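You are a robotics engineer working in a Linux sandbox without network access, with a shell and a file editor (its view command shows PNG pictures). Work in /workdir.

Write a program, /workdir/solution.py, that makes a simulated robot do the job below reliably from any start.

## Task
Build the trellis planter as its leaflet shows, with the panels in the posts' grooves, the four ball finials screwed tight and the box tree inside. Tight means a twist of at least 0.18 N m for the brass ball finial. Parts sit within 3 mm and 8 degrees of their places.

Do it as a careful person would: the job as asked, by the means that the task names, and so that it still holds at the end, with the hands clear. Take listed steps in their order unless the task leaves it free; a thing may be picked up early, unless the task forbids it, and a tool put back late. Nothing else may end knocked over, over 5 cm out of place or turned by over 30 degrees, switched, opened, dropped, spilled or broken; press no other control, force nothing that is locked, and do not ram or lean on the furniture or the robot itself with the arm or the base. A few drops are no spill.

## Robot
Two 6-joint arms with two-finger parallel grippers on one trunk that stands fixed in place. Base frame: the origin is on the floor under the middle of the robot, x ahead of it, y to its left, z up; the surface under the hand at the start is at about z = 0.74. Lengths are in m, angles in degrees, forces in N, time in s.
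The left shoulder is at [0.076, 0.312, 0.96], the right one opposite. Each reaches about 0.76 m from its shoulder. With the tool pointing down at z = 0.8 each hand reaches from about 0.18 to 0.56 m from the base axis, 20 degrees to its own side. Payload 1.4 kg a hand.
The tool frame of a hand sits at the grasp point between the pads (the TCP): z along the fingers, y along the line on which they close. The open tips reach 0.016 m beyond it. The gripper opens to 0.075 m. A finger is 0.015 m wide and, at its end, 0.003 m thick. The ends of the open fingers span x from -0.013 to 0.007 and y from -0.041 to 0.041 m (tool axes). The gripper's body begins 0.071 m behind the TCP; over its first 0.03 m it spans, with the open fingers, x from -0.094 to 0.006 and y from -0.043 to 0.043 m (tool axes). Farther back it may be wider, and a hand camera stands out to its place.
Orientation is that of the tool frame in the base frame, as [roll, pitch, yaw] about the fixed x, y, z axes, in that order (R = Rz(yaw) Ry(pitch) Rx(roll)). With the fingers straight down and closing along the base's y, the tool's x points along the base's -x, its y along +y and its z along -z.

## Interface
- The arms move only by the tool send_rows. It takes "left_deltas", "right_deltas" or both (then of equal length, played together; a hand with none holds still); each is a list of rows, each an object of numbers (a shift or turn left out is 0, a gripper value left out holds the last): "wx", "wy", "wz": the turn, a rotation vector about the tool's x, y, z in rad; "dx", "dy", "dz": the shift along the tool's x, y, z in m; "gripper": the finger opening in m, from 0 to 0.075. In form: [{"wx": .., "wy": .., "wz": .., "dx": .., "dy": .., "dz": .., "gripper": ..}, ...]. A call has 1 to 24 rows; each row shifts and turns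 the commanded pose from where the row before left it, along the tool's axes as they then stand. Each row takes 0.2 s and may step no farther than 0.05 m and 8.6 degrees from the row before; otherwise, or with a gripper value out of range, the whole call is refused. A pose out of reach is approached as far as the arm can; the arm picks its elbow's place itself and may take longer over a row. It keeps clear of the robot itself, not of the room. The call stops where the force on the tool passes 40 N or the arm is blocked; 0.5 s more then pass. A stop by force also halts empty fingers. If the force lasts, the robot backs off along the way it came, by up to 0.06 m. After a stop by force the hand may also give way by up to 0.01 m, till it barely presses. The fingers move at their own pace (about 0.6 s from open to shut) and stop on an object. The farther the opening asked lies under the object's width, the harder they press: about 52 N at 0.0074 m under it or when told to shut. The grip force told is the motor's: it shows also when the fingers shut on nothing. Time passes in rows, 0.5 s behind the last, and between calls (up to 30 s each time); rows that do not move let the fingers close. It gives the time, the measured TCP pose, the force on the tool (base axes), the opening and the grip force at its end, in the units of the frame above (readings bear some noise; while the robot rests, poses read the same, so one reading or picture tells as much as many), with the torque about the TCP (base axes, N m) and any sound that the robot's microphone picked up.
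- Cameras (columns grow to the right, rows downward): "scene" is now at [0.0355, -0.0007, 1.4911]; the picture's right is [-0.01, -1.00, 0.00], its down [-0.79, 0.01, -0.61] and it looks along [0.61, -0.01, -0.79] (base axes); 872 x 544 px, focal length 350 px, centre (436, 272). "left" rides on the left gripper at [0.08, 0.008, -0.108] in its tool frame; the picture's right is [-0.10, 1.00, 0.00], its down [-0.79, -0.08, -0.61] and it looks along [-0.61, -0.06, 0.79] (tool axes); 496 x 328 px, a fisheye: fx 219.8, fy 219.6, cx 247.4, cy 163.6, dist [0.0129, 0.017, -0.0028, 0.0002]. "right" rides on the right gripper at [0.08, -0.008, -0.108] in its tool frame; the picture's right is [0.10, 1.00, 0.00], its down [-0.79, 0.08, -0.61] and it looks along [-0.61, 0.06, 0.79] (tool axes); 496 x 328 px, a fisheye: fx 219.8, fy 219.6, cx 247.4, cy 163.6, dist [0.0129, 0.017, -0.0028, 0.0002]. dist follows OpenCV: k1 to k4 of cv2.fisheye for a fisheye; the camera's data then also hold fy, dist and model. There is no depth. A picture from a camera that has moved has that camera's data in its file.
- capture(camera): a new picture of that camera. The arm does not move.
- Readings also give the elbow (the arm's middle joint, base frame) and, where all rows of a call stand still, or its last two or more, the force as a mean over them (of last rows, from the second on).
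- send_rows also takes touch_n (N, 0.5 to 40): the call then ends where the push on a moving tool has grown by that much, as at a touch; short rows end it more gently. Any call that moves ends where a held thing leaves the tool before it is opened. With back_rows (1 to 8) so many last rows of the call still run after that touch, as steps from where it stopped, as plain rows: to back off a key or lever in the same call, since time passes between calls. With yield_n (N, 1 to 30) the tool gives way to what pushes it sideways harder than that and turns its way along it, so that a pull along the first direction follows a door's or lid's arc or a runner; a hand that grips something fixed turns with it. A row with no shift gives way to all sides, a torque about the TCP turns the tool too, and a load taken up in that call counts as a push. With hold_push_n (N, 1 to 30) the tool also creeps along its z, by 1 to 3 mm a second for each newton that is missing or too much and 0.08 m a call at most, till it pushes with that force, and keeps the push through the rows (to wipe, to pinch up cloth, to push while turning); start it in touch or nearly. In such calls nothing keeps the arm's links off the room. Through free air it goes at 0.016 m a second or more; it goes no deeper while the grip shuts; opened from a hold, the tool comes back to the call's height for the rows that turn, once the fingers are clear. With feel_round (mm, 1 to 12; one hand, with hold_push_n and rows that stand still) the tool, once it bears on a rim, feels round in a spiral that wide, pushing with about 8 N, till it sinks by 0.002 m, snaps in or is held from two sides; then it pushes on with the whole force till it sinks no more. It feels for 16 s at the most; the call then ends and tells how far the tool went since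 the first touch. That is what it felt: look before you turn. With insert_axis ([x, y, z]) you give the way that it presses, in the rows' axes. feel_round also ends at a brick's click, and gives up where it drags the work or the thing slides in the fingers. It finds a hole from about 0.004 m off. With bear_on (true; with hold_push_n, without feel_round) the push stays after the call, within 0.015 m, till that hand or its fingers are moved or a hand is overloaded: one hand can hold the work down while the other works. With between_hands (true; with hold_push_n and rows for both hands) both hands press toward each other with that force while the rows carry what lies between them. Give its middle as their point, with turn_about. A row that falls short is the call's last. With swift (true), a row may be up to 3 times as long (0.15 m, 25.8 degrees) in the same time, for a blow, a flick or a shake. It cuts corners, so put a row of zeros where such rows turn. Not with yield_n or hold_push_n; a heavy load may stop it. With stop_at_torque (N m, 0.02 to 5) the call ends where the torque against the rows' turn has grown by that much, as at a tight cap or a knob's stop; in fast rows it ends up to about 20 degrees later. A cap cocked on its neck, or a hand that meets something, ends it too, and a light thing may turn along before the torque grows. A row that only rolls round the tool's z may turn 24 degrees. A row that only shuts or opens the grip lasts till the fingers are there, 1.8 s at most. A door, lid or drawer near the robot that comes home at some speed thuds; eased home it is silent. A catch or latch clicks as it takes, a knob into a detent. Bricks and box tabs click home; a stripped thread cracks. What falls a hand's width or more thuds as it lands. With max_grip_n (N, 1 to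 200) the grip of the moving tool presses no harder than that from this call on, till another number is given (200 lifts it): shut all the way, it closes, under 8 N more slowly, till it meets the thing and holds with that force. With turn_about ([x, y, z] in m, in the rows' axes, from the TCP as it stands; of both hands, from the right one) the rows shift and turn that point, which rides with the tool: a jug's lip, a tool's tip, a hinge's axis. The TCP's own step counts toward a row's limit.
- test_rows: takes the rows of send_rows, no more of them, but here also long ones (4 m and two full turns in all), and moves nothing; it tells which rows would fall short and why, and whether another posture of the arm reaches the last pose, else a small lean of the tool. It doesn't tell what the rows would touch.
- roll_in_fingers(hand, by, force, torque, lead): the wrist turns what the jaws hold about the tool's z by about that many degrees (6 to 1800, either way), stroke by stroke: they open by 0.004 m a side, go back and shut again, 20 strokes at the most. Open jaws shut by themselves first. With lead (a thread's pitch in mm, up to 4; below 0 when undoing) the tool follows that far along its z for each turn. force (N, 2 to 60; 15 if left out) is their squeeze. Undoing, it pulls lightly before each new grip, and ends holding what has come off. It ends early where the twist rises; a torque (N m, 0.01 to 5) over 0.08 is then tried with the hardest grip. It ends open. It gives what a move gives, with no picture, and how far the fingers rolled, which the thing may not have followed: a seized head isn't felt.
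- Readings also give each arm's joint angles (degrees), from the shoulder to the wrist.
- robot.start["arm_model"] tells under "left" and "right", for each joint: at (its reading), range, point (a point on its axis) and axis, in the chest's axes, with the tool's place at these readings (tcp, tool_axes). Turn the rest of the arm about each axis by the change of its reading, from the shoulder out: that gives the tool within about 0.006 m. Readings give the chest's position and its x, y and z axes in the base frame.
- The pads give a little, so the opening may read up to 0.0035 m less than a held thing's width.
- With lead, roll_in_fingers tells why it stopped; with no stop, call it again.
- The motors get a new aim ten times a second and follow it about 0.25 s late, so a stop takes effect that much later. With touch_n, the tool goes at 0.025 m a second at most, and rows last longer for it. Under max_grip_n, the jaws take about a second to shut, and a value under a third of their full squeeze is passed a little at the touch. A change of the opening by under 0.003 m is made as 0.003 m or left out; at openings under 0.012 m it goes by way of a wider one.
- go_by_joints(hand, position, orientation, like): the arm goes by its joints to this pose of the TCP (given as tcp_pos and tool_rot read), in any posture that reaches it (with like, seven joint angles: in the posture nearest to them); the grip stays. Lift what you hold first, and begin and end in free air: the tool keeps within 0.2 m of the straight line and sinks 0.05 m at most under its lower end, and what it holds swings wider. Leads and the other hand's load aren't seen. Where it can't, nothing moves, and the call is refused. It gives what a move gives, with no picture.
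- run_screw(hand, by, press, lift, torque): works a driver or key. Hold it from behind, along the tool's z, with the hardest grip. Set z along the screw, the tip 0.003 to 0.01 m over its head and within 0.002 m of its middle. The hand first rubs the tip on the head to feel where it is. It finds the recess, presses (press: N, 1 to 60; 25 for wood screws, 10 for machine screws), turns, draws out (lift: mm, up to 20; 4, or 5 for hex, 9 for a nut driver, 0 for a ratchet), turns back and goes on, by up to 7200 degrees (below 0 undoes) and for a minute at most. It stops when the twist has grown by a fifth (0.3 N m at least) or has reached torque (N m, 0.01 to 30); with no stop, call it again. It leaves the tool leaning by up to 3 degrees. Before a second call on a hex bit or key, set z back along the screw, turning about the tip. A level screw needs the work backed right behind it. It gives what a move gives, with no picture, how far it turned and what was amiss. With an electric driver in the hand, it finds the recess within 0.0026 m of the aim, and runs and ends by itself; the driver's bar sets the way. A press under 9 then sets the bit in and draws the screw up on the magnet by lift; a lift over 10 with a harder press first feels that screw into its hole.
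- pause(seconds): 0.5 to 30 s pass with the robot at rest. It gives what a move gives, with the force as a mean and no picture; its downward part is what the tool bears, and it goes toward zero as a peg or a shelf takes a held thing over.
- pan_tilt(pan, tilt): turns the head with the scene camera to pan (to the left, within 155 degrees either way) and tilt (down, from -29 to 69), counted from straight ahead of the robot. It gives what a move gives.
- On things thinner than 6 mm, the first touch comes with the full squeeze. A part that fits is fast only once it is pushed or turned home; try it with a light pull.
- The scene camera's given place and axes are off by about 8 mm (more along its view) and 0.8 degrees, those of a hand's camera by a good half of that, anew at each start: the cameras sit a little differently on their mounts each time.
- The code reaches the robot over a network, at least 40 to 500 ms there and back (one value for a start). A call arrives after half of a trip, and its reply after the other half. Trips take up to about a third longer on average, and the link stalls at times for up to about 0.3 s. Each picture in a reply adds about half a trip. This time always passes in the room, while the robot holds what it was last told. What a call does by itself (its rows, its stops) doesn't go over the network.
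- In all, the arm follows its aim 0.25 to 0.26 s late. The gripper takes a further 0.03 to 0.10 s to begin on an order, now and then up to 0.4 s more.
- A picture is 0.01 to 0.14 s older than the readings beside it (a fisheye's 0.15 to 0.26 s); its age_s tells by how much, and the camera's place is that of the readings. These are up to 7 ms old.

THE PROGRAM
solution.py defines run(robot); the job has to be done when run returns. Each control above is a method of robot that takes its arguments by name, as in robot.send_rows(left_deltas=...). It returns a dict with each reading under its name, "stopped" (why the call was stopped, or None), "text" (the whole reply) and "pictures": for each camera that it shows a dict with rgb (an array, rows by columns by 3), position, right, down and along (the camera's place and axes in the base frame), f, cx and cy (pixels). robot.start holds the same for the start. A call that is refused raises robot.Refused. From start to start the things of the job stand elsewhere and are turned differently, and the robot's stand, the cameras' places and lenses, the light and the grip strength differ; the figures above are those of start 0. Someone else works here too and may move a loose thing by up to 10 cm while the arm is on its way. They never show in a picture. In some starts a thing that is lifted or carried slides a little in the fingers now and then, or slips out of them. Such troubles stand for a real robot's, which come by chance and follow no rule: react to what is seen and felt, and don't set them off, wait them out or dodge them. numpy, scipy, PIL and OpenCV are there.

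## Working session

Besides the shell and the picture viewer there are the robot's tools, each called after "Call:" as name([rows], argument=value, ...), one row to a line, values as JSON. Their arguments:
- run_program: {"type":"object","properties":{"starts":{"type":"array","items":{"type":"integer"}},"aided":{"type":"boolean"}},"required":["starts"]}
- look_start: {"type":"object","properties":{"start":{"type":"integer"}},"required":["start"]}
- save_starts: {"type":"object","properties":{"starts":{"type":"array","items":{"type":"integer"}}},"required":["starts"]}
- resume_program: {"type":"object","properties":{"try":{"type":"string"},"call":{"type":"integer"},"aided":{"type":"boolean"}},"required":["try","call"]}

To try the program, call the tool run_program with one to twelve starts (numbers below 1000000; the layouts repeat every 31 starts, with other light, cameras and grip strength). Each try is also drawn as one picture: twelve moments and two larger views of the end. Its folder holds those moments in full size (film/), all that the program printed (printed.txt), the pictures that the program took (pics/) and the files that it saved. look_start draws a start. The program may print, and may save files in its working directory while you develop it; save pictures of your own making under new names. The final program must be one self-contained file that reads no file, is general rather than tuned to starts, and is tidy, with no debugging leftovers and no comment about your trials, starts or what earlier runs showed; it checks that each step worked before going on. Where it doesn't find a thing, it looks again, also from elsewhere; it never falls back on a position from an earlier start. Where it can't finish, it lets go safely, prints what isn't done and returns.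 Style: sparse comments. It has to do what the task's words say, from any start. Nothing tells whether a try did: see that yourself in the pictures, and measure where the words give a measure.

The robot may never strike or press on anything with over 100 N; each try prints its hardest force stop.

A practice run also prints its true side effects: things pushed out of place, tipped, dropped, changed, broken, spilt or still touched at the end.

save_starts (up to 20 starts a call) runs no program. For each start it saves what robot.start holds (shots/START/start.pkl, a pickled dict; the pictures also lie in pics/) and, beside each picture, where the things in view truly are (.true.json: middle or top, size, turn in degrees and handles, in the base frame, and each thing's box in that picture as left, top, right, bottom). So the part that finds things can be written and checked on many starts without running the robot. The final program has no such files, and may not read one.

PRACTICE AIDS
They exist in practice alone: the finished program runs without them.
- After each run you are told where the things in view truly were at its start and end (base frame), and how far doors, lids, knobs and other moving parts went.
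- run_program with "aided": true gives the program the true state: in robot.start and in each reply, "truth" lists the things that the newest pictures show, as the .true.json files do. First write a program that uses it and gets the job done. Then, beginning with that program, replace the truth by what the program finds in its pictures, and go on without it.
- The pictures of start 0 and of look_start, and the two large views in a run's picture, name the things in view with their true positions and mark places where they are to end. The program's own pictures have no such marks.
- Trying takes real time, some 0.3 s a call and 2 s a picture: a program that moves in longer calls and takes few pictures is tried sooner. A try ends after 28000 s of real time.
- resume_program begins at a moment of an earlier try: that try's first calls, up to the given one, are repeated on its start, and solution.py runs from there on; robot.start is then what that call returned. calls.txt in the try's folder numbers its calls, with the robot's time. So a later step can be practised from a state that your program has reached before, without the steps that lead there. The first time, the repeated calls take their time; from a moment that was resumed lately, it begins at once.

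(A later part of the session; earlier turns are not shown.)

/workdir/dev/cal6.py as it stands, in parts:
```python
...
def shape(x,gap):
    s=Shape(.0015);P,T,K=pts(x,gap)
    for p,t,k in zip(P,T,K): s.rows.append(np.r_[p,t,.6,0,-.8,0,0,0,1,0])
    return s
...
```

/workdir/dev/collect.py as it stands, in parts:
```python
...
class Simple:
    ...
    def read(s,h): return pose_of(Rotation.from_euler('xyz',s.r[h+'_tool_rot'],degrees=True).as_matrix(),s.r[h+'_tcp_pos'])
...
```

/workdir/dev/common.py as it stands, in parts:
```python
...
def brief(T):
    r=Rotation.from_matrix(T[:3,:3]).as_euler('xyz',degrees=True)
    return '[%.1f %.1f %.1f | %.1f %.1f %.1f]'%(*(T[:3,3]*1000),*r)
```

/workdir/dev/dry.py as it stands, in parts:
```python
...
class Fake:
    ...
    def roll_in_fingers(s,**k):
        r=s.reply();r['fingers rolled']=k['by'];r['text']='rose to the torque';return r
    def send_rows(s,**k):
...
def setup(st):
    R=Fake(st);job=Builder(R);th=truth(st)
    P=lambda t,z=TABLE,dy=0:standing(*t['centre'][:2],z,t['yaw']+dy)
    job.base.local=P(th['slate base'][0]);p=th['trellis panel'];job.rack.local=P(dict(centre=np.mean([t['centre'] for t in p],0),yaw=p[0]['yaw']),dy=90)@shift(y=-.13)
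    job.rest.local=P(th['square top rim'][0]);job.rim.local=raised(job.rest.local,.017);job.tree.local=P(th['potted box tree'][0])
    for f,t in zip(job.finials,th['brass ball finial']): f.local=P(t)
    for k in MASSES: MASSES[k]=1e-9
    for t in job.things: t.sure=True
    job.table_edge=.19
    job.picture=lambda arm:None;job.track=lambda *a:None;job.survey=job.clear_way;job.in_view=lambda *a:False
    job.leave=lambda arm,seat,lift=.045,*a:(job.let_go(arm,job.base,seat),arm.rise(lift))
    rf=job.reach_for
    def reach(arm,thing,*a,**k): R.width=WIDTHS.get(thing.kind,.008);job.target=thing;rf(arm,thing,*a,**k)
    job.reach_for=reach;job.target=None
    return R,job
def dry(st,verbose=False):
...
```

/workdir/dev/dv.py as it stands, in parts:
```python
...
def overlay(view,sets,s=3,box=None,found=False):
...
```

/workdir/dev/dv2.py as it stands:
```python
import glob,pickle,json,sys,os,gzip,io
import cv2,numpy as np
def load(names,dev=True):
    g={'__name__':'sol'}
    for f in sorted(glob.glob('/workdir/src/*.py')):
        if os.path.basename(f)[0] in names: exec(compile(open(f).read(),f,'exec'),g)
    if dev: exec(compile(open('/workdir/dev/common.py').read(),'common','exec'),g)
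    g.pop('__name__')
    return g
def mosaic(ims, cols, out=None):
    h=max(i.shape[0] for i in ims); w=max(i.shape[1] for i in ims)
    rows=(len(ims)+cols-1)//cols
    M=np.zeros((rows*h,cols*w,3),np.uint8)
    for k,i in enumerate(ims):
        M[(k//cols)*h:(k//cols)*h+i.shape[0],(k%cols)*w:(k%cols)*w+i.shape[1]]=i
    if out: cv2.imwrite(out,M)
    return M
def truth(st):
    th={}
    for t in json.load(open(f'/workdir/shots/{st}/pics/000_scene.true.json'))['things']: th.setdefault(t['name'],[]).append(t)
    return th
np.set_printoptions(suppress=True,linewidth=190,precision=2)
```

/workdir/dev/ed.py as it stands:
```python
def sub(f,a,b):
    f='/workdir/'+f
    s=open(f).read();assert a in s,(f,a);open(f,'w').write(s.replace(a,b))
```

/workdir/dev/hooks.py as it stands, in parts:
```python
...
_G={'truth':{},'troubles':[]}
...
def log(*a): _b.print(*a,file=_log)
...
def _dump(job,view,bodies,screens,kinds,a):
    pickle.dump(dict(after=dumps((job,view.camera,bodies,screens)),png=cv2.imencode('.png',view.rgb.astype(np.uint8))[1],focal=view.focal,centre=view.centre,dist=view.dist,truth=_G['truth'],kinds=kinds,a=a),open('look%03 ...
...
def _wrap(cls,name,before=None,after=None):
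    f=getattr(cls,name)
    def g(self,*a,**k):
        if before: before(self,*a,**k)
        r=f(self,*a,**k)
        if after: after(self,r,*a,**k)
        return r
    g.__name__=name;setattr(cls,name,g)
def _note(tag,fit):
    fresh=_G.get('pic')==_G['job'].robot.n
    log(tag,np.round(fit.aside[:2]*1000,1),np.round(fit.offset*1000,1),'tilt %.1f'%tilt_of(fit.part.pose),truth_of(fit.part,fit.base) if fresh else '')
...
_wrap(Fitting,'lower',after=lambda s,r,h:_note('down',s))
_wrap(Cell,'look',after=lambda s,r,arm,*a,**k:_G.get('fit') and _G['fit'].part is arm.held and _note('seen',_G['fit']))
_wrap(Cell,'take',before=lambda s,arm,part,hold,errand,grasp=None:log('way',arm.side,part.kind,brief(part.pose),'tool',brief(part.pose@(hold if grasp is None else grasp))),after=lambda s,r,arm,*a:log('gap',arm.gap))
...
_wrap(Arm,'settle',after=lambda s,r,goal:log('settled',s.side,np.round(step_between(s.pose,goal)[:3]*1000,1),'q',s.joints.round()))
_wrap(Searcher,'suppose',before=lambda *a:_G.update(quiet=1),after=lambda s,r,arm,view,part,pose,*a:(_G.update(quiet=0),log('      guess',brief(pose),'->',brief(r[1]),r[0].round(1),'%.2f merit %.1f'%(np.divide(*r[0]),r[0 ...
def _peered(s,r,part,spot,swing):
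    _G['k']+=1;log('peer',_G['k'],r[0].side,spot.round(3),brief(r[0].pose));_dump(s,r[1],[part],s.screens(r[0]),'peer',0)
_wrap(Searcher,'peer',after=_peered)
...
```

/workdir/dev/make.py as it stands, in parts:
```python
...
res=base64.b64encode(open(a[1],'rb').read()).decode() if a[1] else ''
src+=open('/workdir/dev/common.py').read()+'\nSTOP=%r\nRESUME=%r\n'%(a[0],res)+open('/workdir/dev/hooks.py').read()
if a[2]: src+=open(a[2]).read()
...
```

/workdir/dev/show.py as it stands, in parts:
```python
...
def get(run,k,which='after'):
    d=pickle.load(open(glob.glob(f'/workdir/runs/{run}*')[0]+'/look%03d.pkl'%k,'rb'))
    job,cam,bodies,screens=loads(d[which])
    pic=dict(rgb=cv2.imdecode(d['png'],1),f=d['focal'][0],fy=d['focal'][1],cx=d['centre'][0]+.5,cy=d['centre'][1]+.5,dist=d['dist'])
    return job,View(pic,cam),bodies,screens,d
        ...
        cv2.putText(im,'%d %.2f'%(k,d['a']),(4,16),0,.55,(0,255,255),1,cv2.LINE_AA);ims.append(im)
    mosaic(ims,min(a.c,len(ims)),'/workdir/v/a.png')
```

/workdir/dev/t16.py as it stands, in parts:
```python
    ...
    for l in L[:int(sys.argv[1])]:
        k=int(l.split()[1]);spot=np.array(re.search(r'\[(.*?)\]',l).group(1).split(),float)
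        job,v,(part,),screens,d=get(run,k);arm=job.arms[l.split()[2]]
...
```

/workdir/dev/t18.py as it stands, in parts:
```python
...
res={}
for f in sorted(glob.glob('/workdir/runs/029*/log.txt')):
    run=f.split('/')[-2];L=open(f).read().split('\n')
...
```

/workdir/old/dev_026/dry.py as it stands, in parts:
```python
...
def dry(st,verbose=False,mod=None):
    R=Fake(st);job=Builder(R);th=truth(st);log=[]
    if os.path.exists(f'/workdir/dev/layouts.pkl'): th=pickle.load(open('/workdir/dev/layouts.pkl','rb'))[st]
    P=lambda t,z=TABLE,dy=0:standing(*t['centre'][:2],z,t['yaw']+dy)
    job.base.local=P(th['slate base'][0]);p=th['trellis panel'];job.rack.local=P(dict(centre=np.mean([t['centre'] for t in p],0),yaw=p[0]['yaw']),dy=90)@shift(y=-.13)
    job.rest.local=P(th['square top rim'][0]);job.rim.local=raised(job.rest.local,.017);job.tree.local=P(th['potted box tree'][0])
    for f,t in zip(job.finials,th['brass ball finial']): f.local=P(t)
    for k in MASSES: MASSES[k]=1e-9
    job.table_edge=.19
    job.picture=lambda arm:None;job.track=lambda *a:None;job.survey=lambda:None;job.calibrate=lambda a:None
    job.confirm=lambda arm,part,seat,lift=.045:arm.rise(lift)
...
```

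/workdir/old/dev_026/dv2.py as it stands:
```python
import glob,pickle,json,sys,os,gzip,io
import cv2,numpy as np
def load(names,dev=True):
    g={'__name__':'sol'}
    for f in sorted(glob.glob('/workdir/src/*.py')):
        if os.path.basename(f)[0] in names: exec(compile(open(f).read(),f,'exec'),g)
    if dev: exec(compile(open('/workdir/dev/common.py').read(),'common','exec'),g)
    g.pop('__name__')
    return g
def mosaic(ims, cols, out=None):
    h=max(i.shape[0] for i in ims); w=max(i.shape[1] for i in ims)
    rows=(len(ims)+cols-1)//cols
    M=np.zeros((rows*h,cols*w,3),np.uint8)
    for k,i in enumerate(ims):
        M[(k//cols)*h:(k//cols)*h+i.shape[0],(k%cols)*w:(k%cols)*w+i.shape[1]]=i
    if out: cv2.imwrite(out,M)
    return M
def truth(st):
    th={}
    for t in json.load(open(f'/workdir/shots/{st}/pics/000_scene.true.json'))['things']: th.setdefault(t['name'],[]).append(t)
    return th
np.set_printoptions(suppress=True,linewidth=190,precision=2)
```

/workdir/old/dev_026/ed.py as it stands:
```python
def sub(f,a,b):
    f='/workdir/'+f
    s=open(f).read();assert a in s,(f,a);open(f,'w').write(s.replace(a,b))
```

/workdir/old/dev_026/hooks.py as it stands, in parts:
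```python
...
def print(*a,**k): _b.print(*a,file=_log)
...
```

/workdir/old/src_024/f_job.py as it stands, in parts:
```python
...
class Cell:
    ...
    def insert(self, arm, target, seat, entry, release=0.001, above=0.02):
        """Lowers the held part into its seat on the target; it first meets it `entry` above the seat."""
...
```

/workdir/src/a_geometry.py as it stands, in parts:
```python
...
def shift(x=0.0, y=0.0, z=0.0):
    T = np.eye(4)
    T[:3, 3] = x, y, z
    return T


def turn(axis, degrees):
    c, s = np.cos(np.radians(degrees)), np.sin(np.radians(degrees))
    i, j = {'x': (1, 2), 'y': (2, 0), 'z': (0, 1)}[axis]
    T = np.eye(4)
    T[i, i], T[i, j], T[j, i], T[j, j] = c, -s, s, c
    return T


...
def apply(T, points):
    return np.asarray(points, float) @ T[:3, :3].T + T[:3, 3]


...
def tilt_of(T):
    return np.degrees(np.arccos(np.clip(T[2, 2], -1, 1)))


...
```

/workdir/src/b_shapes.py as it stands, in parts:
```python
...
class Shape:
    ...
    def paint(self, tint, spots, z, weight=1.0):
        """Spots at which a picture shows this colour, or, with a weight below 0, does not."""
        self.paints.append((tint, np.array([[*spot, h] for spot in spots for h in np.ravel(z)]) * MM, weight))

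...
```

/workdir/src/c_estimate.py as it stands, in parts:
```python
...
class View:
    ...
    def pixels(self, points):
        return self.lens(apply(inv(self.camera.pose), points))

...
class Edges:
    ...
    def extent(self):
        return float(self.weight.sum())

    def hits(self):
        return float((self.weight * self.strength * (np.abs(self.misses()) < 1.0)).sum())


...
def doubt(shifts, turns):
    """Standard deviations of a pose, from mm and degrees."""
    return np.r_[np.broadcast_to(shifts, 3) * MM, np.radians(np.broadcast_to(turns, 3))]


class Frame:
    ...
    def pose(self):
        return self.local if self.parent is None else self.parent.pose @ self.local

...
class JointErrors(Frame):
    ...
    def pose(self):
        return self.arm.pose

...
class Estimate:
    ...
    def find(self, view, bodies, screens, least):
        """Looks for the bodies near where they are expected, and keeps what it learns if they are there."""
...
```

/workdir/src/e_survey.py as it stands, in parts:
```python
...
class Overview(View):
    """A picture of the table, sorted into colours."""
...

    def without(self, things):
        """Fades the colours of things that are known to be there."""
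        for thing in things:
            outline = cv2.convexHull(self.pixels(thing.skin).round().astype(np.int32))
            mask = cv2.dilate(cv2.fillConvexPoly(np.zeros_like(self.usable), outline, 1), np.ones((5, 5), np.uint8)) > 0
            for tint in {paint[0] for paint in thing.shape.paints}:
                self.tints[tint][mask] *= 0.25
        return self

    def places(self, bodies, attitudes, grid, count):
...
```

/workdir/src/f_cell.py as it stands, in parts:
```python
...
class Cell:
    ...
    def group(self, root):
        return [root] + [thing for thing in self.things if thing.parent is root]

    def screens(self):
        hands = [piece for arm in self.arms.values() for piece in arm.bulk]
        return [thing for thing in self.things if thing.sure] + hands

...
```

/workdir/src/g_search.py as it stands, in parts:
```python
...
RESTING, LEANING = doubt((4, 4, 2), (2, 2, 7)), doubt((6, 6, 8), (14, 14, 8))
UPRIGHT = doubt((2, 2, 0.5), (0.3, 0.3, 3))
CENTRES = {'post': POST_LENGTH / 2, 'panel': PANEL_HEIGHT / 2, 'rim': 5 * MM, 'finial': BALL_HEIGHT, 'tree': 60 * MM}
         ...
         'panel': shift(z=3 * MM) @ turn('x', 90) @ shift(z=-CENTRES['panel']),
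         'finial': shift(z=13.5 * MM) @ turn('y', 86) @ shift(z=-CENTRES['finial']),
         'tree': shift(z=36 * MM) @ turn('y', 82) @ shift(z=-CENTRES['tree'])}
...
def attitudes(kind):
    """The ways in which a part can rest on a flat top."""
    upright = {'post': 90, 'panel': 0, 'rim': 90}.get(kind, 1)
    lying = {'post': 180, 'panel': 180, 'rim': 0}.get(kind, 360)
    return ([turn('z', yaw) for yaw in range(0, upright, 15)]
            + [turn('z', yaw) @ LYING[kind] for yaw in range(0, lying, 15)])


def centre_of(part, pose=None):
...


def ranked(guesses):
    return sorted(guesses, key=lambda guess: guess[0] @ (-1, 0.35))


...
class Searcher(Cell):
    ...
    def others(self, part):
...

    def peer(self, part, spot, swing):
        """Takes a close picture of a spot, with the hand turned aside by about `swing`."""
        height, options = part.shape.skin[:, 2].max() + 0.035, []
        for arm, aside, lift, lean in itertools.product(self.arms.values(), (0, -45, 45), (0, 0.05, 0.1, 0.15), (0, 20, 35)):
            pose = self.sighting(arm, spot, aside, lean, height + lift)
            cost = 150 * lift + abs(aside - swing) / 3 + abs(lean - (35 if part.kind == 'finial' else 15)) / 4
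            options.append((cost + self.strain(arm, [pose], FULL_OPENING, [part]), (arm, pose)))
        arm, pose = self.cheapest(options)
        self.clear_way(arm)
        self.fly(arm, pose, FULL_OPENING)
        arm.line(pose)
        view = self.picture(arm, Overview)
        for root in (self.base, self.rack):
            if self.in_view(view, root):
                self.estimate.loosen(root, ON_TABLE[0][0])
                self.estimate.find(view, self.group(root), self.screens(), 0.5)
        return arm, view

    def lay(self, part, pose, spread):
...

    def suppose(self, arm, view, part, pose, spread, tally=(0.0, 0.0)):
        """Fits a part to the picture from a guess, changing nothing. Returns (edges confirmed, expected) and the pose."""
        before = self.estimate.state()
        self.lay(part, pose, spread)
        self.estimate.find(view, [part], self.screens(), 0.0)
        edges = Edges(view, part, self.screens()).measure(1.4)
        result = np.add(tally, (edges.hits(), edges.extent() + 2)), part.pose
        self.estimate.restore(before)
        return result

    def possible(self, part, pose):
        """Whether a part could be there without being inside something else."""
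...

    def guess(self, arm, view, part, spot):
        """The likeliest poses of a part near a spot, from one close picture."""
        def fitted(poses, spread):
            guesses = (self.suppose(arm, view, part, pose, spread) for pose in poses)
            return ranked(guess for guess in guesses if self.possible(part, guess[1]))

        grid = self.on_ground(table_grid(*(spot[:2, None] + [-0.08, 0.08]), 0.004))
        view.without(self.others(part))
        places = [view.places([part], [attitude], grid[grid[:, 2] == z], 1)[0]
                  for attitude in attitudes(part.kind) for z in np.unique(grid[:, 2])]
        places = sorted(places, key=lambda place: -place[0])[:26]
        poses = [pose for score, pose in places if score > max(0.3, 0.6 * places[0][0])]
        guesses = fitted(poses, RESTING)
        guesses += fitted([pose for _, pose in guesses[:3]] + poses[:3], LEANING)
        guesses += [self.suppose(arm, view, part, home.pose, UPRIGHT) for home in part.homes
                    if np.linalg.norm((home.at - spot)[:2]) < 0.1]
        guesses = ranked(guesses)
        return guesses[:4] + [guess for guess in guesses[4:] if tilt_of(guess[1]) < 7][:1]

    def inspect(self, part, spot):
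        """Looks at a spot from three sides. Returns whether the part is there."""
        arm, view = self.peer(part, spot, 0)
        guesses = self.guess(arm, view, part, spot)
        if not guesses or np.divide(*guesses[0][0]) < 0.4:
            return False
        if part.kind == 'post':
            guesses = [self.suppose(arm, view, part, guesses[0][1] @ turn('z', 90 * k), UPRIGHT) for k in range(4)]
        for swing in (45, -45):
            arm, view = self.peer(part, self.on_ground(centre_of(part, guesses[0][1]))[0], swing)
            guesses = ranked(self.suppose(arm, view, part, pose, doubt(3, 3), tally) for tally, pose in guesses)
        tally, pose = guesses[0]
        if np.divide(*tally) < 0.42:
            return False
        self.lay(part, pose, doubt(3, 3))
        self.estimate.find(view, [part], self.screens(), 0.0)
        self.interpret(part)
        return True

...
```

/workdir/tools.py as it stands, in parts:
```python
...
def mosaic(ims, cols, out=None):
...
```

```bash
cd /workdir; cat > /tmp/e2.py <<'E'
import sys;sys.path.insert(0,'/workdir/dev')
from ed import sub
sub('src/e_survey.py','''    def without(self, things):
        """Fades the colours of things that are known to be there."""
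        for thing in things:
            outline = cv2.convexHull(self.pixels(thing.skin).round().astype(np.int32))
            mask = cv2.dilate(cv2.fillConvexPoly(np.zeros_like(self.usable), outline, 1), np.ones((5, 5), np.uint8)) > 0
            for tint in {paint[0] for paint in thing.shape.paints}:
                self.tints[tint][mask] *= 0.25
        return self
''','''    def silhouette(self, thing):
        mask = np.zeros_like(self.usable)
        for corners in thing.shape.hulls:
            cv2.fillConvexPoly(mask, cv2.convexHull(self.pixels(apply(thing.pose, corners)).round().astype(np.int32)), 1)
        return mask

    def without(self, things):
        """Fades the colours of things that are known to be there."""
        for thing in things:
            mask = cv2.dilate(self.silhouette(thing), np.ones((7, 7), np.uint8)) > 0
            for tint in {paint[0] for paint in thing.shape.paints}:
                self.tints[tint][mask] *= 0.25
        return self

    def cover(self, thing):
        """How many more pixels of a thing's silhouette have one of its colours than have not."""
        mask = self.silhouette(thing) * self.usable > 0
        return np.sign(np.max([self.tints[paint[0]][mask] for paint in thing.shape.paints], axis=0) - 0.05).sum()
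''')
sub('src/g_search.py','guess[0] @ (-1, 0.35))','guess[0] @ (-1, 0.35, -0.04))')
sub('src/g_search.py','''    def suppose(self, arm, view, part, pose, spread, tally=(0.0, 0.0)):
        """Fits a part to the picture from a guess, changing nothing. Returns (edges confirmed, expected) and the pose."""''','''    def suppose(self, view, part, pose, spread, tally=0.0):
        """Fits a part to the picture, changing nothing. Returns (edges confirmed, expected, colour cover) and the pose."""''')
sub('src/g_search.py','(edges.hits(), edges.extent() + 2))','(edges.hits(), edges.extent() + 2, view.cover(part)))')
s=open('/workdir/src/g_search.py').read().replace('self.suppose(arm, view','self.suppose(view').replace('def guess(self, arm, view','def guess(self, view').replace('self.guess(arm, view','self.guess(view').replace('arm, view = self.peer','view = self.peer')
open('/workdir/src/g_search.py','w').write(s)
sub('src/g_search.py','        return arm, view\n','        return view.without(self.others(part))\n')
sub('src/g_search.py','        view.without(self.others(part))\n        places = [view','        places = [view')
sub('src/g_search.py','[:26]','[:50]')
sub('src/g_search.py','np.divide(*guesses[0][0])','np.divide(*guesses[0][0][:2])')
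sub('src/g_search.py','np.divide(*tally)','np.divide(*tally[:2])')
sub('src/g_search.py',"{'post': 90, 'panel': 0, 'rim': 90}","{'post': 90, 'panel': 180, 'rim': 90}")
sub('dev/hooks.py',"after=lambda s,r,arm,view,part,pose,*a:(_G.update(quiet=0),log('      guess',brief(pose),'->',brief(r[1]),r[0].round(1),'%.2f merit %.1f'%(np.divide(*r[0]),r[0]@(1,-.35)))))","after=lambda s,r,view,part,pose,*a:(_G.update(quiet=0),log('      guess',brief(pose),'->',brief(r[1]),r[0].round(1),'%.2f merit %.1f'%(np.divide(*r[0][:2]),r[0]@(1,-.35,.04)))))")
sub('dev/hooks.py',"_G['k']+=1;log('peer',_G['k'],r[0].side,spot.round(3),brief(r[0].pose));_dump(s,r[1],[part],s.screens(r[0]),'peer',0)","arm=[a for a in s.arms.values() if a.camera is r.camera][0]\n    _G['k']+=1;log('peer',_G['k'],arm.side,spot.round(3),brief(arm.pose));_dump(s,r,[part],s.screens(),'peer',0)")
sub('dev/hooks.py',"_wrap(Cell,'look',after=lambda s,r,arm,*a,**k:_G.get('fit') and _G['fit'].part is arm.held and _note('seen',_G['fit']))","_wrap(Builder,'check',after=lambda s,r,fit:_note('seen',fit))\n_wrap(Cell,'look',after=lambda s,r,arm,*a,**k:len(a)<2 and _G.get('fit') and _G['fit'].part is arm.held and _note('seen',_G['fit']))")
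sub('dev/dry.py',"job.track=lambda *a:None;","job.track=lambda *a:None;job.estimate.find=lambda *a:0;")
E
python /tmp/e2.py; cd dev; cat > t19.py <<'E'
"""t19.py runs..: offline inspect on recorded triples of peers"""
from show import *
import time,re,warnings
warnings.simplefilter('ignore')
def rec(run,l):
    k=int(l.split()[1]);spot=np.array(re.search(r'\[(.*?)\]',l).group(1).split(),float)
    job,v,(part,),screens,d=get(run,k)
    job.balked=[]
    pic=dict(rgb=v.rgb,f=v.focal[0],fy=v.focal[1],cx=v.centre[0]+.5,cy=v.centre[1]+.5,dist=v.dist)
    return job,Overview(pic,v.camera).without(job.others(part)),part,spot,d,k
ims=[]
for run in sys.argv[1:]:
    L=[l for l in open(glob.glob(f'/workdir/runs/{run}*')[0]+'/log.txt') if l.startswith(('peer','FOUND'))]
    for i,l in enumerate(L):
        if not l.startswith('FOUND') or l.split()[1] not in os.environ.get('KINDS','finial'): continue
        R=[rec(run,x) for x in L[i-3:i]];t0=time.time()
        job,v,part,spot,d,k=R[0]
        G=job.guess(v,part,spot);hist=[G[0][1]]
        if part.kind=='post': G=[job.suppose(v,part,G[0][1]@turn('z',90*k),UPRIGHT) for k in range(4)]
        for job,v,part,spot,d,_ in R[1:]:
            G=ranked(job.suppose(v,part,p,AGAIN,t) for t,p in G);hist.append(G[0][1])
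        print(run,k,'%.0fs'%(time.time()-t0),l.strip()[:150])
        for t,p in G[:3]: print('    %.2f %5.1f cover %.0f'%(t[0]/t[1],t@(1,-.35,.04),t[2]),centre_of(part,p).round(3)*1000,'tilt %.0f yaw %.0f'%(tilt_of(p),np.degrees(np.arctan2(p[1,2],p[0,2]))))
        for job,v,part,spot,d,kk in R:
            job.lay(part,G[0][1],doubt(3,0.1));job.estimate.find(v,[part],job.screens(),0.)
            c=v.pixels(centre_of(part)).astype(int);r=40 if part.kind=='finial' else 80;s=100/r
            im=overlay(v,[part],job.screens(),s)
            m=np.max([v.tints[p[0]] for p in part.shape.paints],0)>.05
            cs,_=cv2.findContours(cv2.resize(m.astype(np.uint8),None,fx=s,fy=s,interpolation=0),cv2.RETR_LIST,cv2.CHAIN_APPROX_NONE);cv2.drawContours(im,cs,-1,(0,0,255),1)
            im=cv2.getRectSubPix(im,(200,200),(float(c[0]*s),float(c[1]*s)))
            cv2.putText(im,run[-2:]+' %d'%kk,(4,16),0,.55,(0,255,255),1,cv2.LINE_AA);ims.append(im)
mosaic(ims,9,'/workdir/v/a.png')
E
cd ..; python - <<'E'
import sys;sys.path.insert(0,'/workdir/dev')
from ed import sub
sub('src/g_search.py','self.suppose(view, part, pose, doubt(3, 3), tally)','self.suppose(view, part, pose, AGAIN, tally)')
sub('src/g_search.py','UPRIGHT = doubt((2, 2, 0.5), (0.3, 0.3, 3))','UPRIGHT, AGAIN = doubt((2, 2, 0.5), (0.3, 0.3, 3)), doubt(3, 4)')
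E
grep -c "^FOUND finial" runs/02[789]*/log.txt | grep -v ":0"; cd dev; python t19.py 029_start61 029_start66 $(cd ../runs; grep -l "^FOUND finial" 028*/log.txt | sed 's/\/log.txt//')
```

```text
runs/029_start61/log.txt:5
runs/029_start66/log.txt:5
029_start61 200 8s FOUND finial None [524.6 -380.5 740.0 | 0.0 0.0 0.0] tilt 0
    0.74 225.5 cover 3569 [ 524. -380.  760.] tilt 0 yaw -36
    0.74 224.4 cover 3577 [ 524. -380.  760.] tilt 0 yaw -36
    0.65 200.3 cover 3405 [ 523. -380.  761.] tilt 1 yaw 109
029_start61 228 10s FOUND finial None [551.1 -166.0 740.0 | 0.0 0.0 0.1] tilt 0
    0.84 176.3 cover 2937 [ 552. -166.  753.] tilt 75 yaw 132
    0.81 174.2 cover 2947 [ 551. -166.  753.] tilt 75 yaw 136
    0.77 172.8 cover 2963 [ 552. -167.  753.] tilt 78 yaw 127
029_start61 311 6s FOUND finial None [461.6 115.9 751.6 | 6.0 89.2 -103.4] tilt 89
    0.78 137.3 cover 1824 [455.  98. 752.] tilt 90 yaw -109
    0.77 136.7 cover 1835 [455.  98. 752.] tilt 90 yaw -109
    0.76 136.4 cover 1839 [455.  98. 752.] tilt 90 yaw -110
029_start61 331 8s FOUND finial None [313.7 342.0 752.1 | -8.5 89.7 111.7] tilt 90
    0.80 222.9 cover 3342 [304. 359. 753.] tilt 90 yaw 120
    0.79 221.5 cover 3346 [304. 359. 753.] tilt 90 yaw 120
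    0.77 206.0 cover 3234 [304. 359. 754.] tilt 76 yaw 124
029_start61 347 5s FOUND finial None [305.2 278.5 740.0 | 0.0 0.0 1.5] tilt 0
    0.82 227.3 cover 3190 [305. 279. 759.] tilt 2 yaw -27
    0.81 225.9 cover 3192 [305. 279. 759.] tilt 3 yaw -59
    0.82 223.8 cover 3158 [305. 279. 759.] tilt 1 yaw -78
029_start66 248 8s FOUND finial None [450.4 -163.8 747.0 | -22.9 68.4 156.5] tilt 70
    0.66 182.9 cover 3104 [ 432. -163.  753.] tilt 78 yaw -64
    0.65 181.1 cover 3111 [ 432. -163.  754.] tilt 78 yaw -64
    0.65 177.5 cover 3073 [ 432. -163.  753.] tilt 81 yaw -62
029_start66 273 8s FOUND finial None [321.6 -256.8 748.5 | -31.0 73.5 97.9] tilt 76
    0.61 153.4 cover 2541 [ 308. -242.  755.] tilt 74 yaw 127
    0.59 140.7 cover 2345 [ 309. -243.  754.] tilt 75 yaw 141
    0.55 137.9 cover 2422 [ 308. -242.  755.] tilt 3 yaw 118
029_start66 301 8s FOUND finial None [316.0 -323.0 748.9 | -8.2 77.3 -121.0] tilt 77
    0.77 206.3 cover 3180 [ 309. -340.  753.] tilt 78 yaw -112
    0.77 205.0 cover 3157 [ 309. -340.  753.] tilt 78 yaw -113
    0.77 204.5 cover 3128 [ 309. -340.  753.] tilt 75 yaw -115
029_start66 312 6s FOUND finial None [318.0 -323.3 749.4 | -6.6 76.7 -120.8] tilt 77
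    0.83 207.8 cover 3013 [ 310. -340.  754.] tilt 77 yaw -114
    0.76 192.5 cover 2930 [ 311. -341.  753.] tilt 83 yaw -105
    0.73 186.1 cover 2870 [ 311. -341.  753.] tilt 72 yaw -120
029_start66 345 6s FOUND finial None [300.6 -361.9 740.0 | 0.0 0.0 -0.2] tilt 0
    0.75 197.0 cover 2869 [ 301. -361.  759.] tilt 2 yaw 81
    0.73 191.8 cover 2853 [ 300. -361.  759.] tilt 1 yaw 69
    0.70 175.7 cover 2669 [ 301. -363.  757.] tilt 15 yaw -119
```

View /workdir/v/a.png

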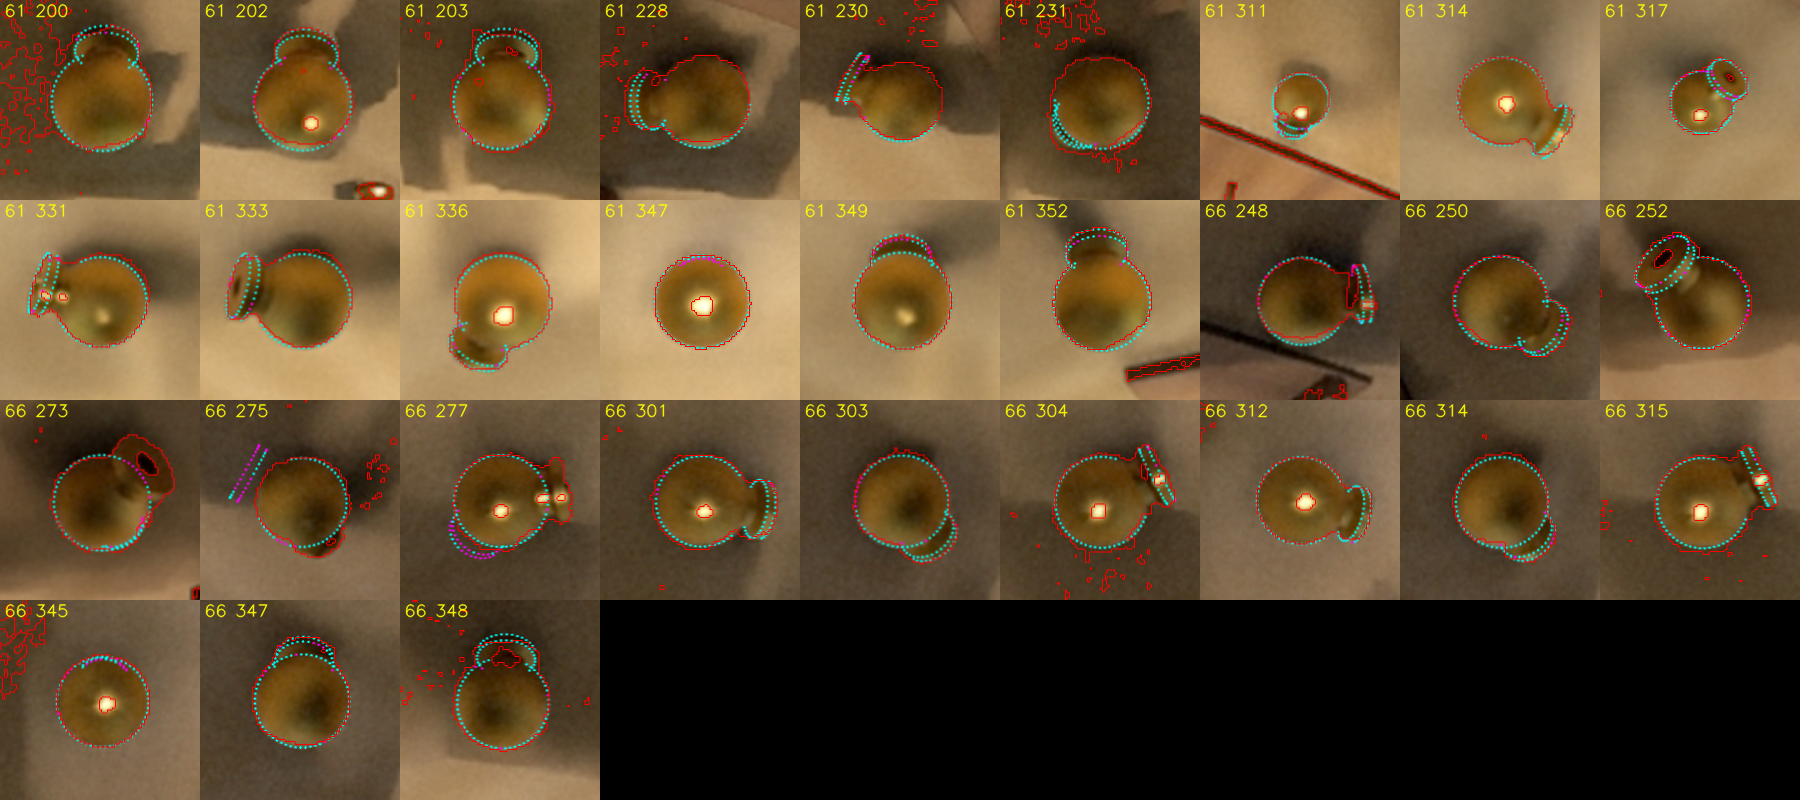

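```bash
cd /workdir/dev; cat > /tmp/t.py <<'E'
import sys;sys.argv=sys.argv[:1]
exec(open('t19.py').read().split('ims=[]')[0])
run='029_start66'
l=[l for l in open(f'/workdir/runs/{run}/log.txt') if l.startswith('peer 273')][0]
job,v,part,spot,d,k=rec(run,l)
su=job.suppose
def s2(view,part,pose,*a):
    t,p=su(view,part,pose,*a)
    f=lambda p:'%s t%.0f y%.0f'%(centre_of(part,p).round(3)*1000,tilt_of(p),np.degrees(np.arctan2(p[1,2],p[0,2])))
    print(f(pose),'->',f(p),t.round(),'%.1f'%(t@(1,-.35,.04)),job.possible(part,p));return t,p
job.suppose=s2
job.guess(v,part,spot);print(v.camera.at)
E
PYTHONPATH=. python /tmp/t.py; python dry.py 0 5 11 17 2>&1 | cut -c1-260
```

```text
0 calls 431 base [0.32 0.04] pulls 1 | 3 3 4 7 4 9 2 8 20 18 44 12 0 0 5 6 11 45 |   FAIL tighten13: the finial does not come tight
5 calls 430 base [0.32 0.03] pulls 1 | 3 3 5 7 2 18 5 9 2 8 20 13 0 0 5 5 5 43 |   FAIL tighten13: the finial does not come tight
11 calls 431 base [0.32 0.02] pulls 1 | 3 3 3 5 2 21 2 8 4 10 7 9 0 5 0 5 5 35 |   FAIL tighten13: the finial does not come tight
17 calls 439 base [0.32 0.06] pulls 1 | 3 3 3 5 2 18 3 15 2 8 2 9 1 2 5 12 6 37 |   FAIL tighten13: the finial does not come tightTraceback (most recent call last):
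  File "/tmp/t.py", line 2, in <module>
    exec(open('t19.py').read().split('ims=[]')[0])
    ~~~~^^^^^^^^^^^^^^^^^^^^^^^^^^^^^^^^^^^^^^^^^^
  File "<string>", line 2, in <module>
  File "/workdir/dev/show.py", line 2, in <module>
    from dv2 import *
  File "/workdir/dev/dv2.py", line 2, in <module>
    import cv2,numpy as np
ModuleNotFoundError: No module named 'cv2'
```

```bash
cd /workdir/dev; sed -i '1s/.*/import sys;sys.argv=sys.argv[:1];sys.path.insert(0,".")/' /tmp/t.py; python /tmp/t.py; sed -i "s/r\['fingers rolled'\]=k\['by'\];/s.k=getattr(s,'k',0)+1;r['fingers rolled']=(3,1000,1000)[s.k%3];/" dry.py; (python dry.py $(seq 0 2 30) > /tmp/d0.txt 2>&1 &) ; python dry.py $(seq 1 2 29) > /tmp/d1.txt 2>&1; sleep 20; cat /tmp/d0.txt /tmp/d1.txt | sort -n | cut -c1-240
```

```text
[ 314. -262.  754.] t86 y150 -> [ 314. -257.  754.] t85 y141 [ 38.  68. 883.] 49.9 True
[ 314. -262.  754.] t86 y135 -> [ 314. -257.  754.] t86 y133 [ 40.  68. 917.] 53.3 True
[ 314. -262.  754.] t86 y120 -> [ 314. -256.  754.] t86 y127 [ 41.  67. 917.] 54.0 True
[ 318. -266.  754.] t86 y-105 -> [ 316. -259.  754.] t84 y-107 [ 31.  65. 954.] 46.4 True
[ 314. -262.  754.] t86 y-45 -> [ 318. -262.  753.] t87 y-48 [ 30.  66. 856.] 41.4 True
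[ 318. -262.  754.] t86 y105 -> [ 315. -256.  754.] t86 y112 [ 40.  67. 893.] 52.1 True
[ 314. -262.  754.] t86 y-60 -> [ 318. -261.  753.] t87 y-67 [ 31.  67. 889.] 43.3 True
[ 318. -266.  754.] t86 y-90 -> [ 317. -262.  753.] t86 y-98 [ 30.  66. 942.] 44.9 True
[ 314. -258.  760.] t0 y0 -> [ 312. -252.  759.] t0 y-11 [ 38.  67. 827.] 47.7 True
[ 314. -266.  754.] t86 y75 -> [ 316. -263.  751.] t86 y87 [ 28.  66. 818.] 37.2 True
[ 318. -266.  754.] t86 y-75 -> [ 320. -262.  752.] t85 y-96 [ 30.  66. 903.] 43.4 True
[ 318. -250.  754.] t86 y0 -> [ 314. -252.  755.] t86 y-1 [ 28.  63. 732.] 35.7 True
[ 318. -266.  754.] t86 y90 -> [ 317. -263.  752.] t86 y100 [ 31.  66. 837.] 42.0 True
[ 310. -262.  754.] t86 y60 -> [ 312. -255.  754.] t85 y59 [ 27.  62. 735.] 34.8 True
[ 314. -262.  754.] t86 y-30 -> [ 319. -261.  753.] t87 y-44 [ 33.  66. 843.] 43.7 True
[ 310. -262.  754.] t86 y-120 -> [ 311. -254.  756.] t85 y-120 [ 32.  64. 989.] 49.1 True
[ 306. -262.  754.] t86 y-135 -> [ 310. -254.  755.] t86 y-141 [ 27.  55. 969.] 47.0 True
[ 318. -250.  754.] t86 y180 -> [ 314. -251.  755.] t86 y-176 [ 33.  61. 890.] 47.1 True
[ 306. -258.  754.] t86 y45 -> [ 310. -252.  756.] t86 y44 [ 28.  60. 697.] 34.8 True
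[ 306. -258.  754.] t86 y30 -> [ 312. -253.  754.] t86 y29 [ 27.  56. 766.] 38.2 True
[ 318. -262.  754.] t86 y165 -> [ 315. -262.  752.] t86 y160 [ 29.  65. 898.] 42.6 True
[ 318. -266.  754.] t86 y-15 -> [ 318. -261.  753.] t86 y-9 [ 31.  62. 750.] 38.9 True
[ 314. -256.  754.] t86 y127 -> [ 311. -249.  760.] t76 y130 [ 53.  69. 934.] 66.0 True
[ 314. -257.  754.] t86 y133 -> [ 313. -254.  756.] t72 y135 [ 40.  66. 858.] 50.7 True
[ 315. -256.  754.] t86 y112 -> [ 313. -254.  756.] t74 y108 [ 37.  66. 862.] 48.1 True
[ 314. -262.  754.] t86 y150 -> [ 314. -257.  753.] t77 y142 [ 44.  68. 870.] 55.0 True
[ 314. -262.  754.] t86 y135 -> [ 314. -256.  753.] t77 y137 [ 41.  67. 856.] 51.3 True
[ 314. -262.  754.] t86 y120 -> [ 316. -259.  753.] t77 y113 [ 37.  63. 799.] 46.5 True
[ 0.25 -0.13  0.85]
0 calls 374 base [0.32 0.04] pulls 1 | 3 3 4 7 4 9 2 8 20 18 44 12 0 0 5 6 11 45 36 39 30 0 |  
1 calls 379 base [0.32 0.02] pulls 1 | 5 3 3 3 2 21 2 8 7 9 4 11 0 0 5 5 5 42 35 40 32 2 |  
2 calls 374 base [0.32 0.03] pulls 1 | 3 3 3 5 2 19 2 8 4 12 5 9 1 0 5 5 5 35 43 31 39 0 |  
3 calls 383 base [0.32 0.02] pulls 2 | 3 3 3 5 2 21 2 8 4 11 7 9 0 5 0 5 5 42 35 40 32 2 |  
4 calls 384 base [0.32 0.02] pulls 2 | 3 3 3 6 2 20 2 8 7 9 4 13 0 0 5 5 5 42 35 40 32 4 |  
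5 calls 374 base [0.32 0.03] pulls 1 | 3 3 5 7 2 18 5 9 2 8 20 13 0 0 5 5 5 43 35 39 31 2 |  
6 calls 375 base [0.32 0.03] pulls 1 | 3 3 3 6 2 19 2 8 6 9 28 12 1 5 5 8 17 35 43 31 39 0 |  
7 calls 375 base [0.32 0.03] pulls 1 | 3 3 3 5 2 19 2 8 5 9 10 10 1 0 5 11 12 35 43 31 39 2 |  
8 calls 381 base [0.32 0.02] pulls 1 | 3 3 3 5 2 21 7 9 2 8 4 12 0 5 0 5 8 42 35 40 32 2 |  
9 calls 390 base [0.32 0.03] pulls 2 | 3 3 3 6 2 19 2 8 4 10 20 9 1 0 5 5 20 43 35 39 31 2 |  
10 calls 374 base [0.32 0.03] pulls 1 | 3 3 3 5 2 19 2 8 4 13 5 9 0 0 11 5 8 43 35 39 31 0 |  
11 calls 374 base [0.32 0.02] pulls 1 | 3 3 3 5 2 21 2 8 4 10 7 9 0 5 0 5 5 35 42 32 40 0 |  
12 calls 388 base [0.32 0.02] pulls 2 | 3 3 4 6 7 9 2 8 4 15 29 10 0 0 6 5 6 35 42 32 40 0 |  
13 calls 384 base [0.32 0.02] pulls 2 | 3 3 6 8 2 21 2 8 7 9 19 10 0 0 5 5 14 35 42 32 40 2 |  
14 calls 383 base [0.32 0.02] pulls 2 | 3 3 4 6 2 21 7 9 4 11 26 8 0 0 5 5 11 42 35 40 32 2 |  
15 calls 386 base [0.32 0.02] pulls 2 | 3 3 3 5 2 21 2 8 4 12 7 9 0 0 5 5 5 35 42 32 40 0 |  
16 calls 378 base [0.32 0.03] pulls 1 | 3 3 3 5 2 18 2 8 4 13 5 9 1 0 8 6 11 35 43 31 39 0 |  
17 calls 381 base [0.32 0.06] pulls 1 | 3 3 3 5 2 18 3 15 2 8 2 9 1 2 5 12 6 37 47 29 38 0 |  
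18 calls 386 base [0.32 0.03] pulls 2 | 3 3 3 5 2 20 2 8 5 9 4 11 0 0 6 5 22 35 43 31 39 0 |  
19 calls 372 base [0.32 0.02] pulls 1 | 3 3 3 5 2 20 2 8 4 13 7 9 0 0 5 11 5 35 42 32 40 0 |  
20 calls 385 base [0.32 0.02] pulls 2 | 3 3 3 5 2 21 2 8 4 11 7 9 0 10 5 0 5 35 42 32 40 0 |  
21 calls 387 base [0.32 0.02] pulls 2 | 3 3 3 5 2 21 2 8 4 11 7 9 0 0 5 5 10 35 42 32 40 0 |  
22 calls 374 base [0.32 0.02] pulls 1 | 3 3 3 5 2 21 2 8 4 12 7 9 0 1 12 12 6 35 42 32 40 0 |  
23 calls 376 base [0.32 0.02] pulls 1 | 5 3 3 3 2 21 2 8 4 11 7 9 0 0 10 5 5 42 35 40 32 0 |  m2 r99 q80 
24 calls 373 base [0.32 0.03] pulls 1 | 3 3 3 5 2 18 2 8 4 13 5 8 1 0 6 5 11 43 35 39 31 0 |  
25 calls 375 base [0.32 0.02] pulls 1 | 3 3 3 5 2 21 2 8 4 12 7 9 0 0 5 5 5 35 42 32 40 0 |  
26 calls 372 base [0.33 0.07] pulls 1 | 3 3 5 3 2 18 3 13 2 8 2 9 2 0 5 12 6 47 37 38 29 0 |  
27 calls 374 base [0.32 0.05] pulls 1 | 3 3 6 8 2 18 2 8 3 9 19 11 1 0 12 5 6 37 47 30 38 2 |  
28 calls 384 base [0.32 0.02] pulls 2 | 3 3 3 5 2 21 2 8 7 9 17 10 0 5 0 5 5 42 35 40 32 4 |  
29 calls 382 base [0.32 0.02] pulls 2 | 3 4 6 11 2 21 2 8 7 9 21 11 0 0 5 5 6 35 42 32 40 4 |  
30 calls 374 base [0.32 0.02] pulls 1 | 3 3 3 5 7 9 2 8 4 17 27 10 0 0 5 11 6 35 42 32 40 2 |  
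```

```bash
cd /workdir; cat > /tmp/e3.py <<'E'
import sys;sys.path.insert(0,'/workdir/dev')
from ed import sub
sub('src/g_search.py','''        guesses += [self.suppose(view, part, home.pose, UPRIGHT) for home in part.homes
                    if np.linalg.norm((home.at - spot)[:2]) < 0.1]
        guesses = ranked(guesses)
        return guesses[:4] + [guess for guess in guesses[4:] if tilt_of(guess[1]) < 7][:1]
''','''        if guesses and part.kind == 'finial':
            ball = centre_of(part, ranked(guesses)[0][1])
            guesses += fitted([shift(*ball - centre_of(part, way)) @ way for way in attitudes(part.kind)], doubt(2, 8))
        guesses += [self.suppose(view, part, home.pose, UPRIGHT) for home in part.homes
                    if np.linalg.norm((home.at - spot)[:2]) < 0.1]
        kept = []
        for tally, pose in ranked(guesses):
            new = all(np.linalg.norm(apply(pose - other, [[0, 0, 0], [0, 0, 0.03]])) > 0.009 for _, other in kept)
            if new and len(kept) < (8 if tilt_of(pose) < 7 else 6):
                kept.append((tally, pose))
        return kept
''')
sub('src/g_search.py','[:50]','[:26]')
sub('src/g_search.py',"turn('y', 86)","turn('y', 80)")
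E
python /tmp/e3.py; cd dev; python t19.py 029_start61 029_start66 | cut -c1-110; cd ..; grep "^== " runs/029_start65/log.txt | sed -n 10,14p
```

```text
029_start61 200 14s FOUND finial None [524.6 -380.5 740.0 | 0.0 0.0 0.0] tilt 0
    0.74 225.5 cover 3569 [ 524. -380.  760.] tilt 0 yaw -34
    0.67 172.7 cover 2618 [ 525. -379.  761.] tilt 69 yaw 148
    0.59 156.4 cover 2609 [ 524. -379.  761.] tilt 78 yaw -10
029_start61 228 13s FOUND finial None [551.1 -166.0 740.0 | 0.0 0.0 0.1] tilt 0
    0.83 176.1 cover 2968 [ 551. -166.  753.] tilt 75 yaw 134
    0.72 155.3 cover 2763 [ 551. -167.  753.] tilt 77 yaw 108
    0.64 131.4 cover 2266 [ 551. -166.  753.] tilt 75 yaw -153
029_start61 311 11s FOUND finial None [461.6 115.9 751.6 | 6.0 89.2 -103.4] tilt 89
    0.77 138.3 cover 1853 [455.  98. 752.] tilt 88 yaw -109
    0.68 115.6 cover 1625 [455.  97. 752.] tilt 80 yaw -118
    0.68 105.5 cover 1362 [455.  99. 753.] tilt 3 yaw -16
029_start61 331 14s FOUND finial None [313.7 342.0 752.1 | -8.5 89.7 111.7] tilt 90
    0.75 202.6 cover 3179 [304. 359. 753.] tilt 74 yaw 134
    0.71 193.3 cover 3079 [304. 359. 753.] tilt 80 yaw 115
    0.68 176.3 cover 2795 [304. 359. 753.] tilt 76 yaw 161
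029_start61 347 12s FOUND finial None [305.2 278.5 740.0 | 0.0 0.0 1.5] tilt 0
    0.83 231.0 cover 3200 [305. 279. 759.] tilt 2 yaw -38
    0.77 200.3 cover 2733 [305. 279. 759.] tilt 39 yaw 155
    0.72 179.3 cover 2511 [305. 279. 759.] tilt 57 yaw -157
029_start66 248 15s FOUND finial None [450.4 -163.8 747.0 | -22.9 68.4 156.5] tilt 70
    0.65 179.4 cover 3075 [ 432. -163.  754.] tilt 77 yaw -63
    0.60 154.2 cover 2548 [ 432. -164.  754.] tilt 67 yaw -105
    0.56 148.4 cover 2722 [ 431. -162.  754.] tilt 91 yaw -35
029_start66 273 13s FOUND finial None [321.6 -256.8 748.5 | -31.0 73.5 97.9] tilt 76
    0.68 188.5 cover 3089 [ 309. -243.  754.] tilt 84 yaw -103
    0.64 168.2 cover 2847 [ 310. -243.  753.] tilt 67 yaw -137
    0.56 150.2 cover 2623 [ 309. -242.  754.] tilt 119 yaw -61
029_start66 301 14s FOUND finial None [316.0 -323.0 748.9 | -8.2 77.3 -121.0] tilt 77
    0.78 206.5 cover 3160 [ 309. -340.  753.] tilt 78 yaw -112
    0.70 183.9 cover 2865 [ 309. -340.  753.] tilt 65 yaw -135
    0.71 177.0 cover 2580 [ 309. -340.  753.] tilt 55 yaw -169
029_start66 312 11s FOUND finial None [318.0 -323.3 749.4 | -6.6 76.7 -120.8] tilt 77
    0.83 207.8 cover 3013 [ 310. -340.  754.] tilt 77 yaw -114
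    0.70 165.2 cover 2516 [ 311. -341.  753.] tilt 79 yaw -87
    0.66 162.7 cover 2465 [ 310. -340.  754.] tilt 4 yaw 63
029_start66 345 10s FOUND finial None [300.6 -361.9 740.0 | 0.0 0.0 -0.2] tilt 0
    0.75 195.1 cover 2844 [ 300. -362.  759.] tilt 1 yaw 51
    0.63 159.6 cover 2541 [ 301. -364.  762.] tilt 42 yaw 164
    0.65 152.4 cover 2302 [ 300. -361.  759.] tilt 65 yaw 139
== slide_in/3 call 223 t 437 real 781
== fetch_panel/4 call 241 t 477 real 838
== slide_in/4 call 252 t 499 real 857
== fetch_panel/5 call 267 t 531 real 898
== slide_in/5 call 279 t 556 real 925
```

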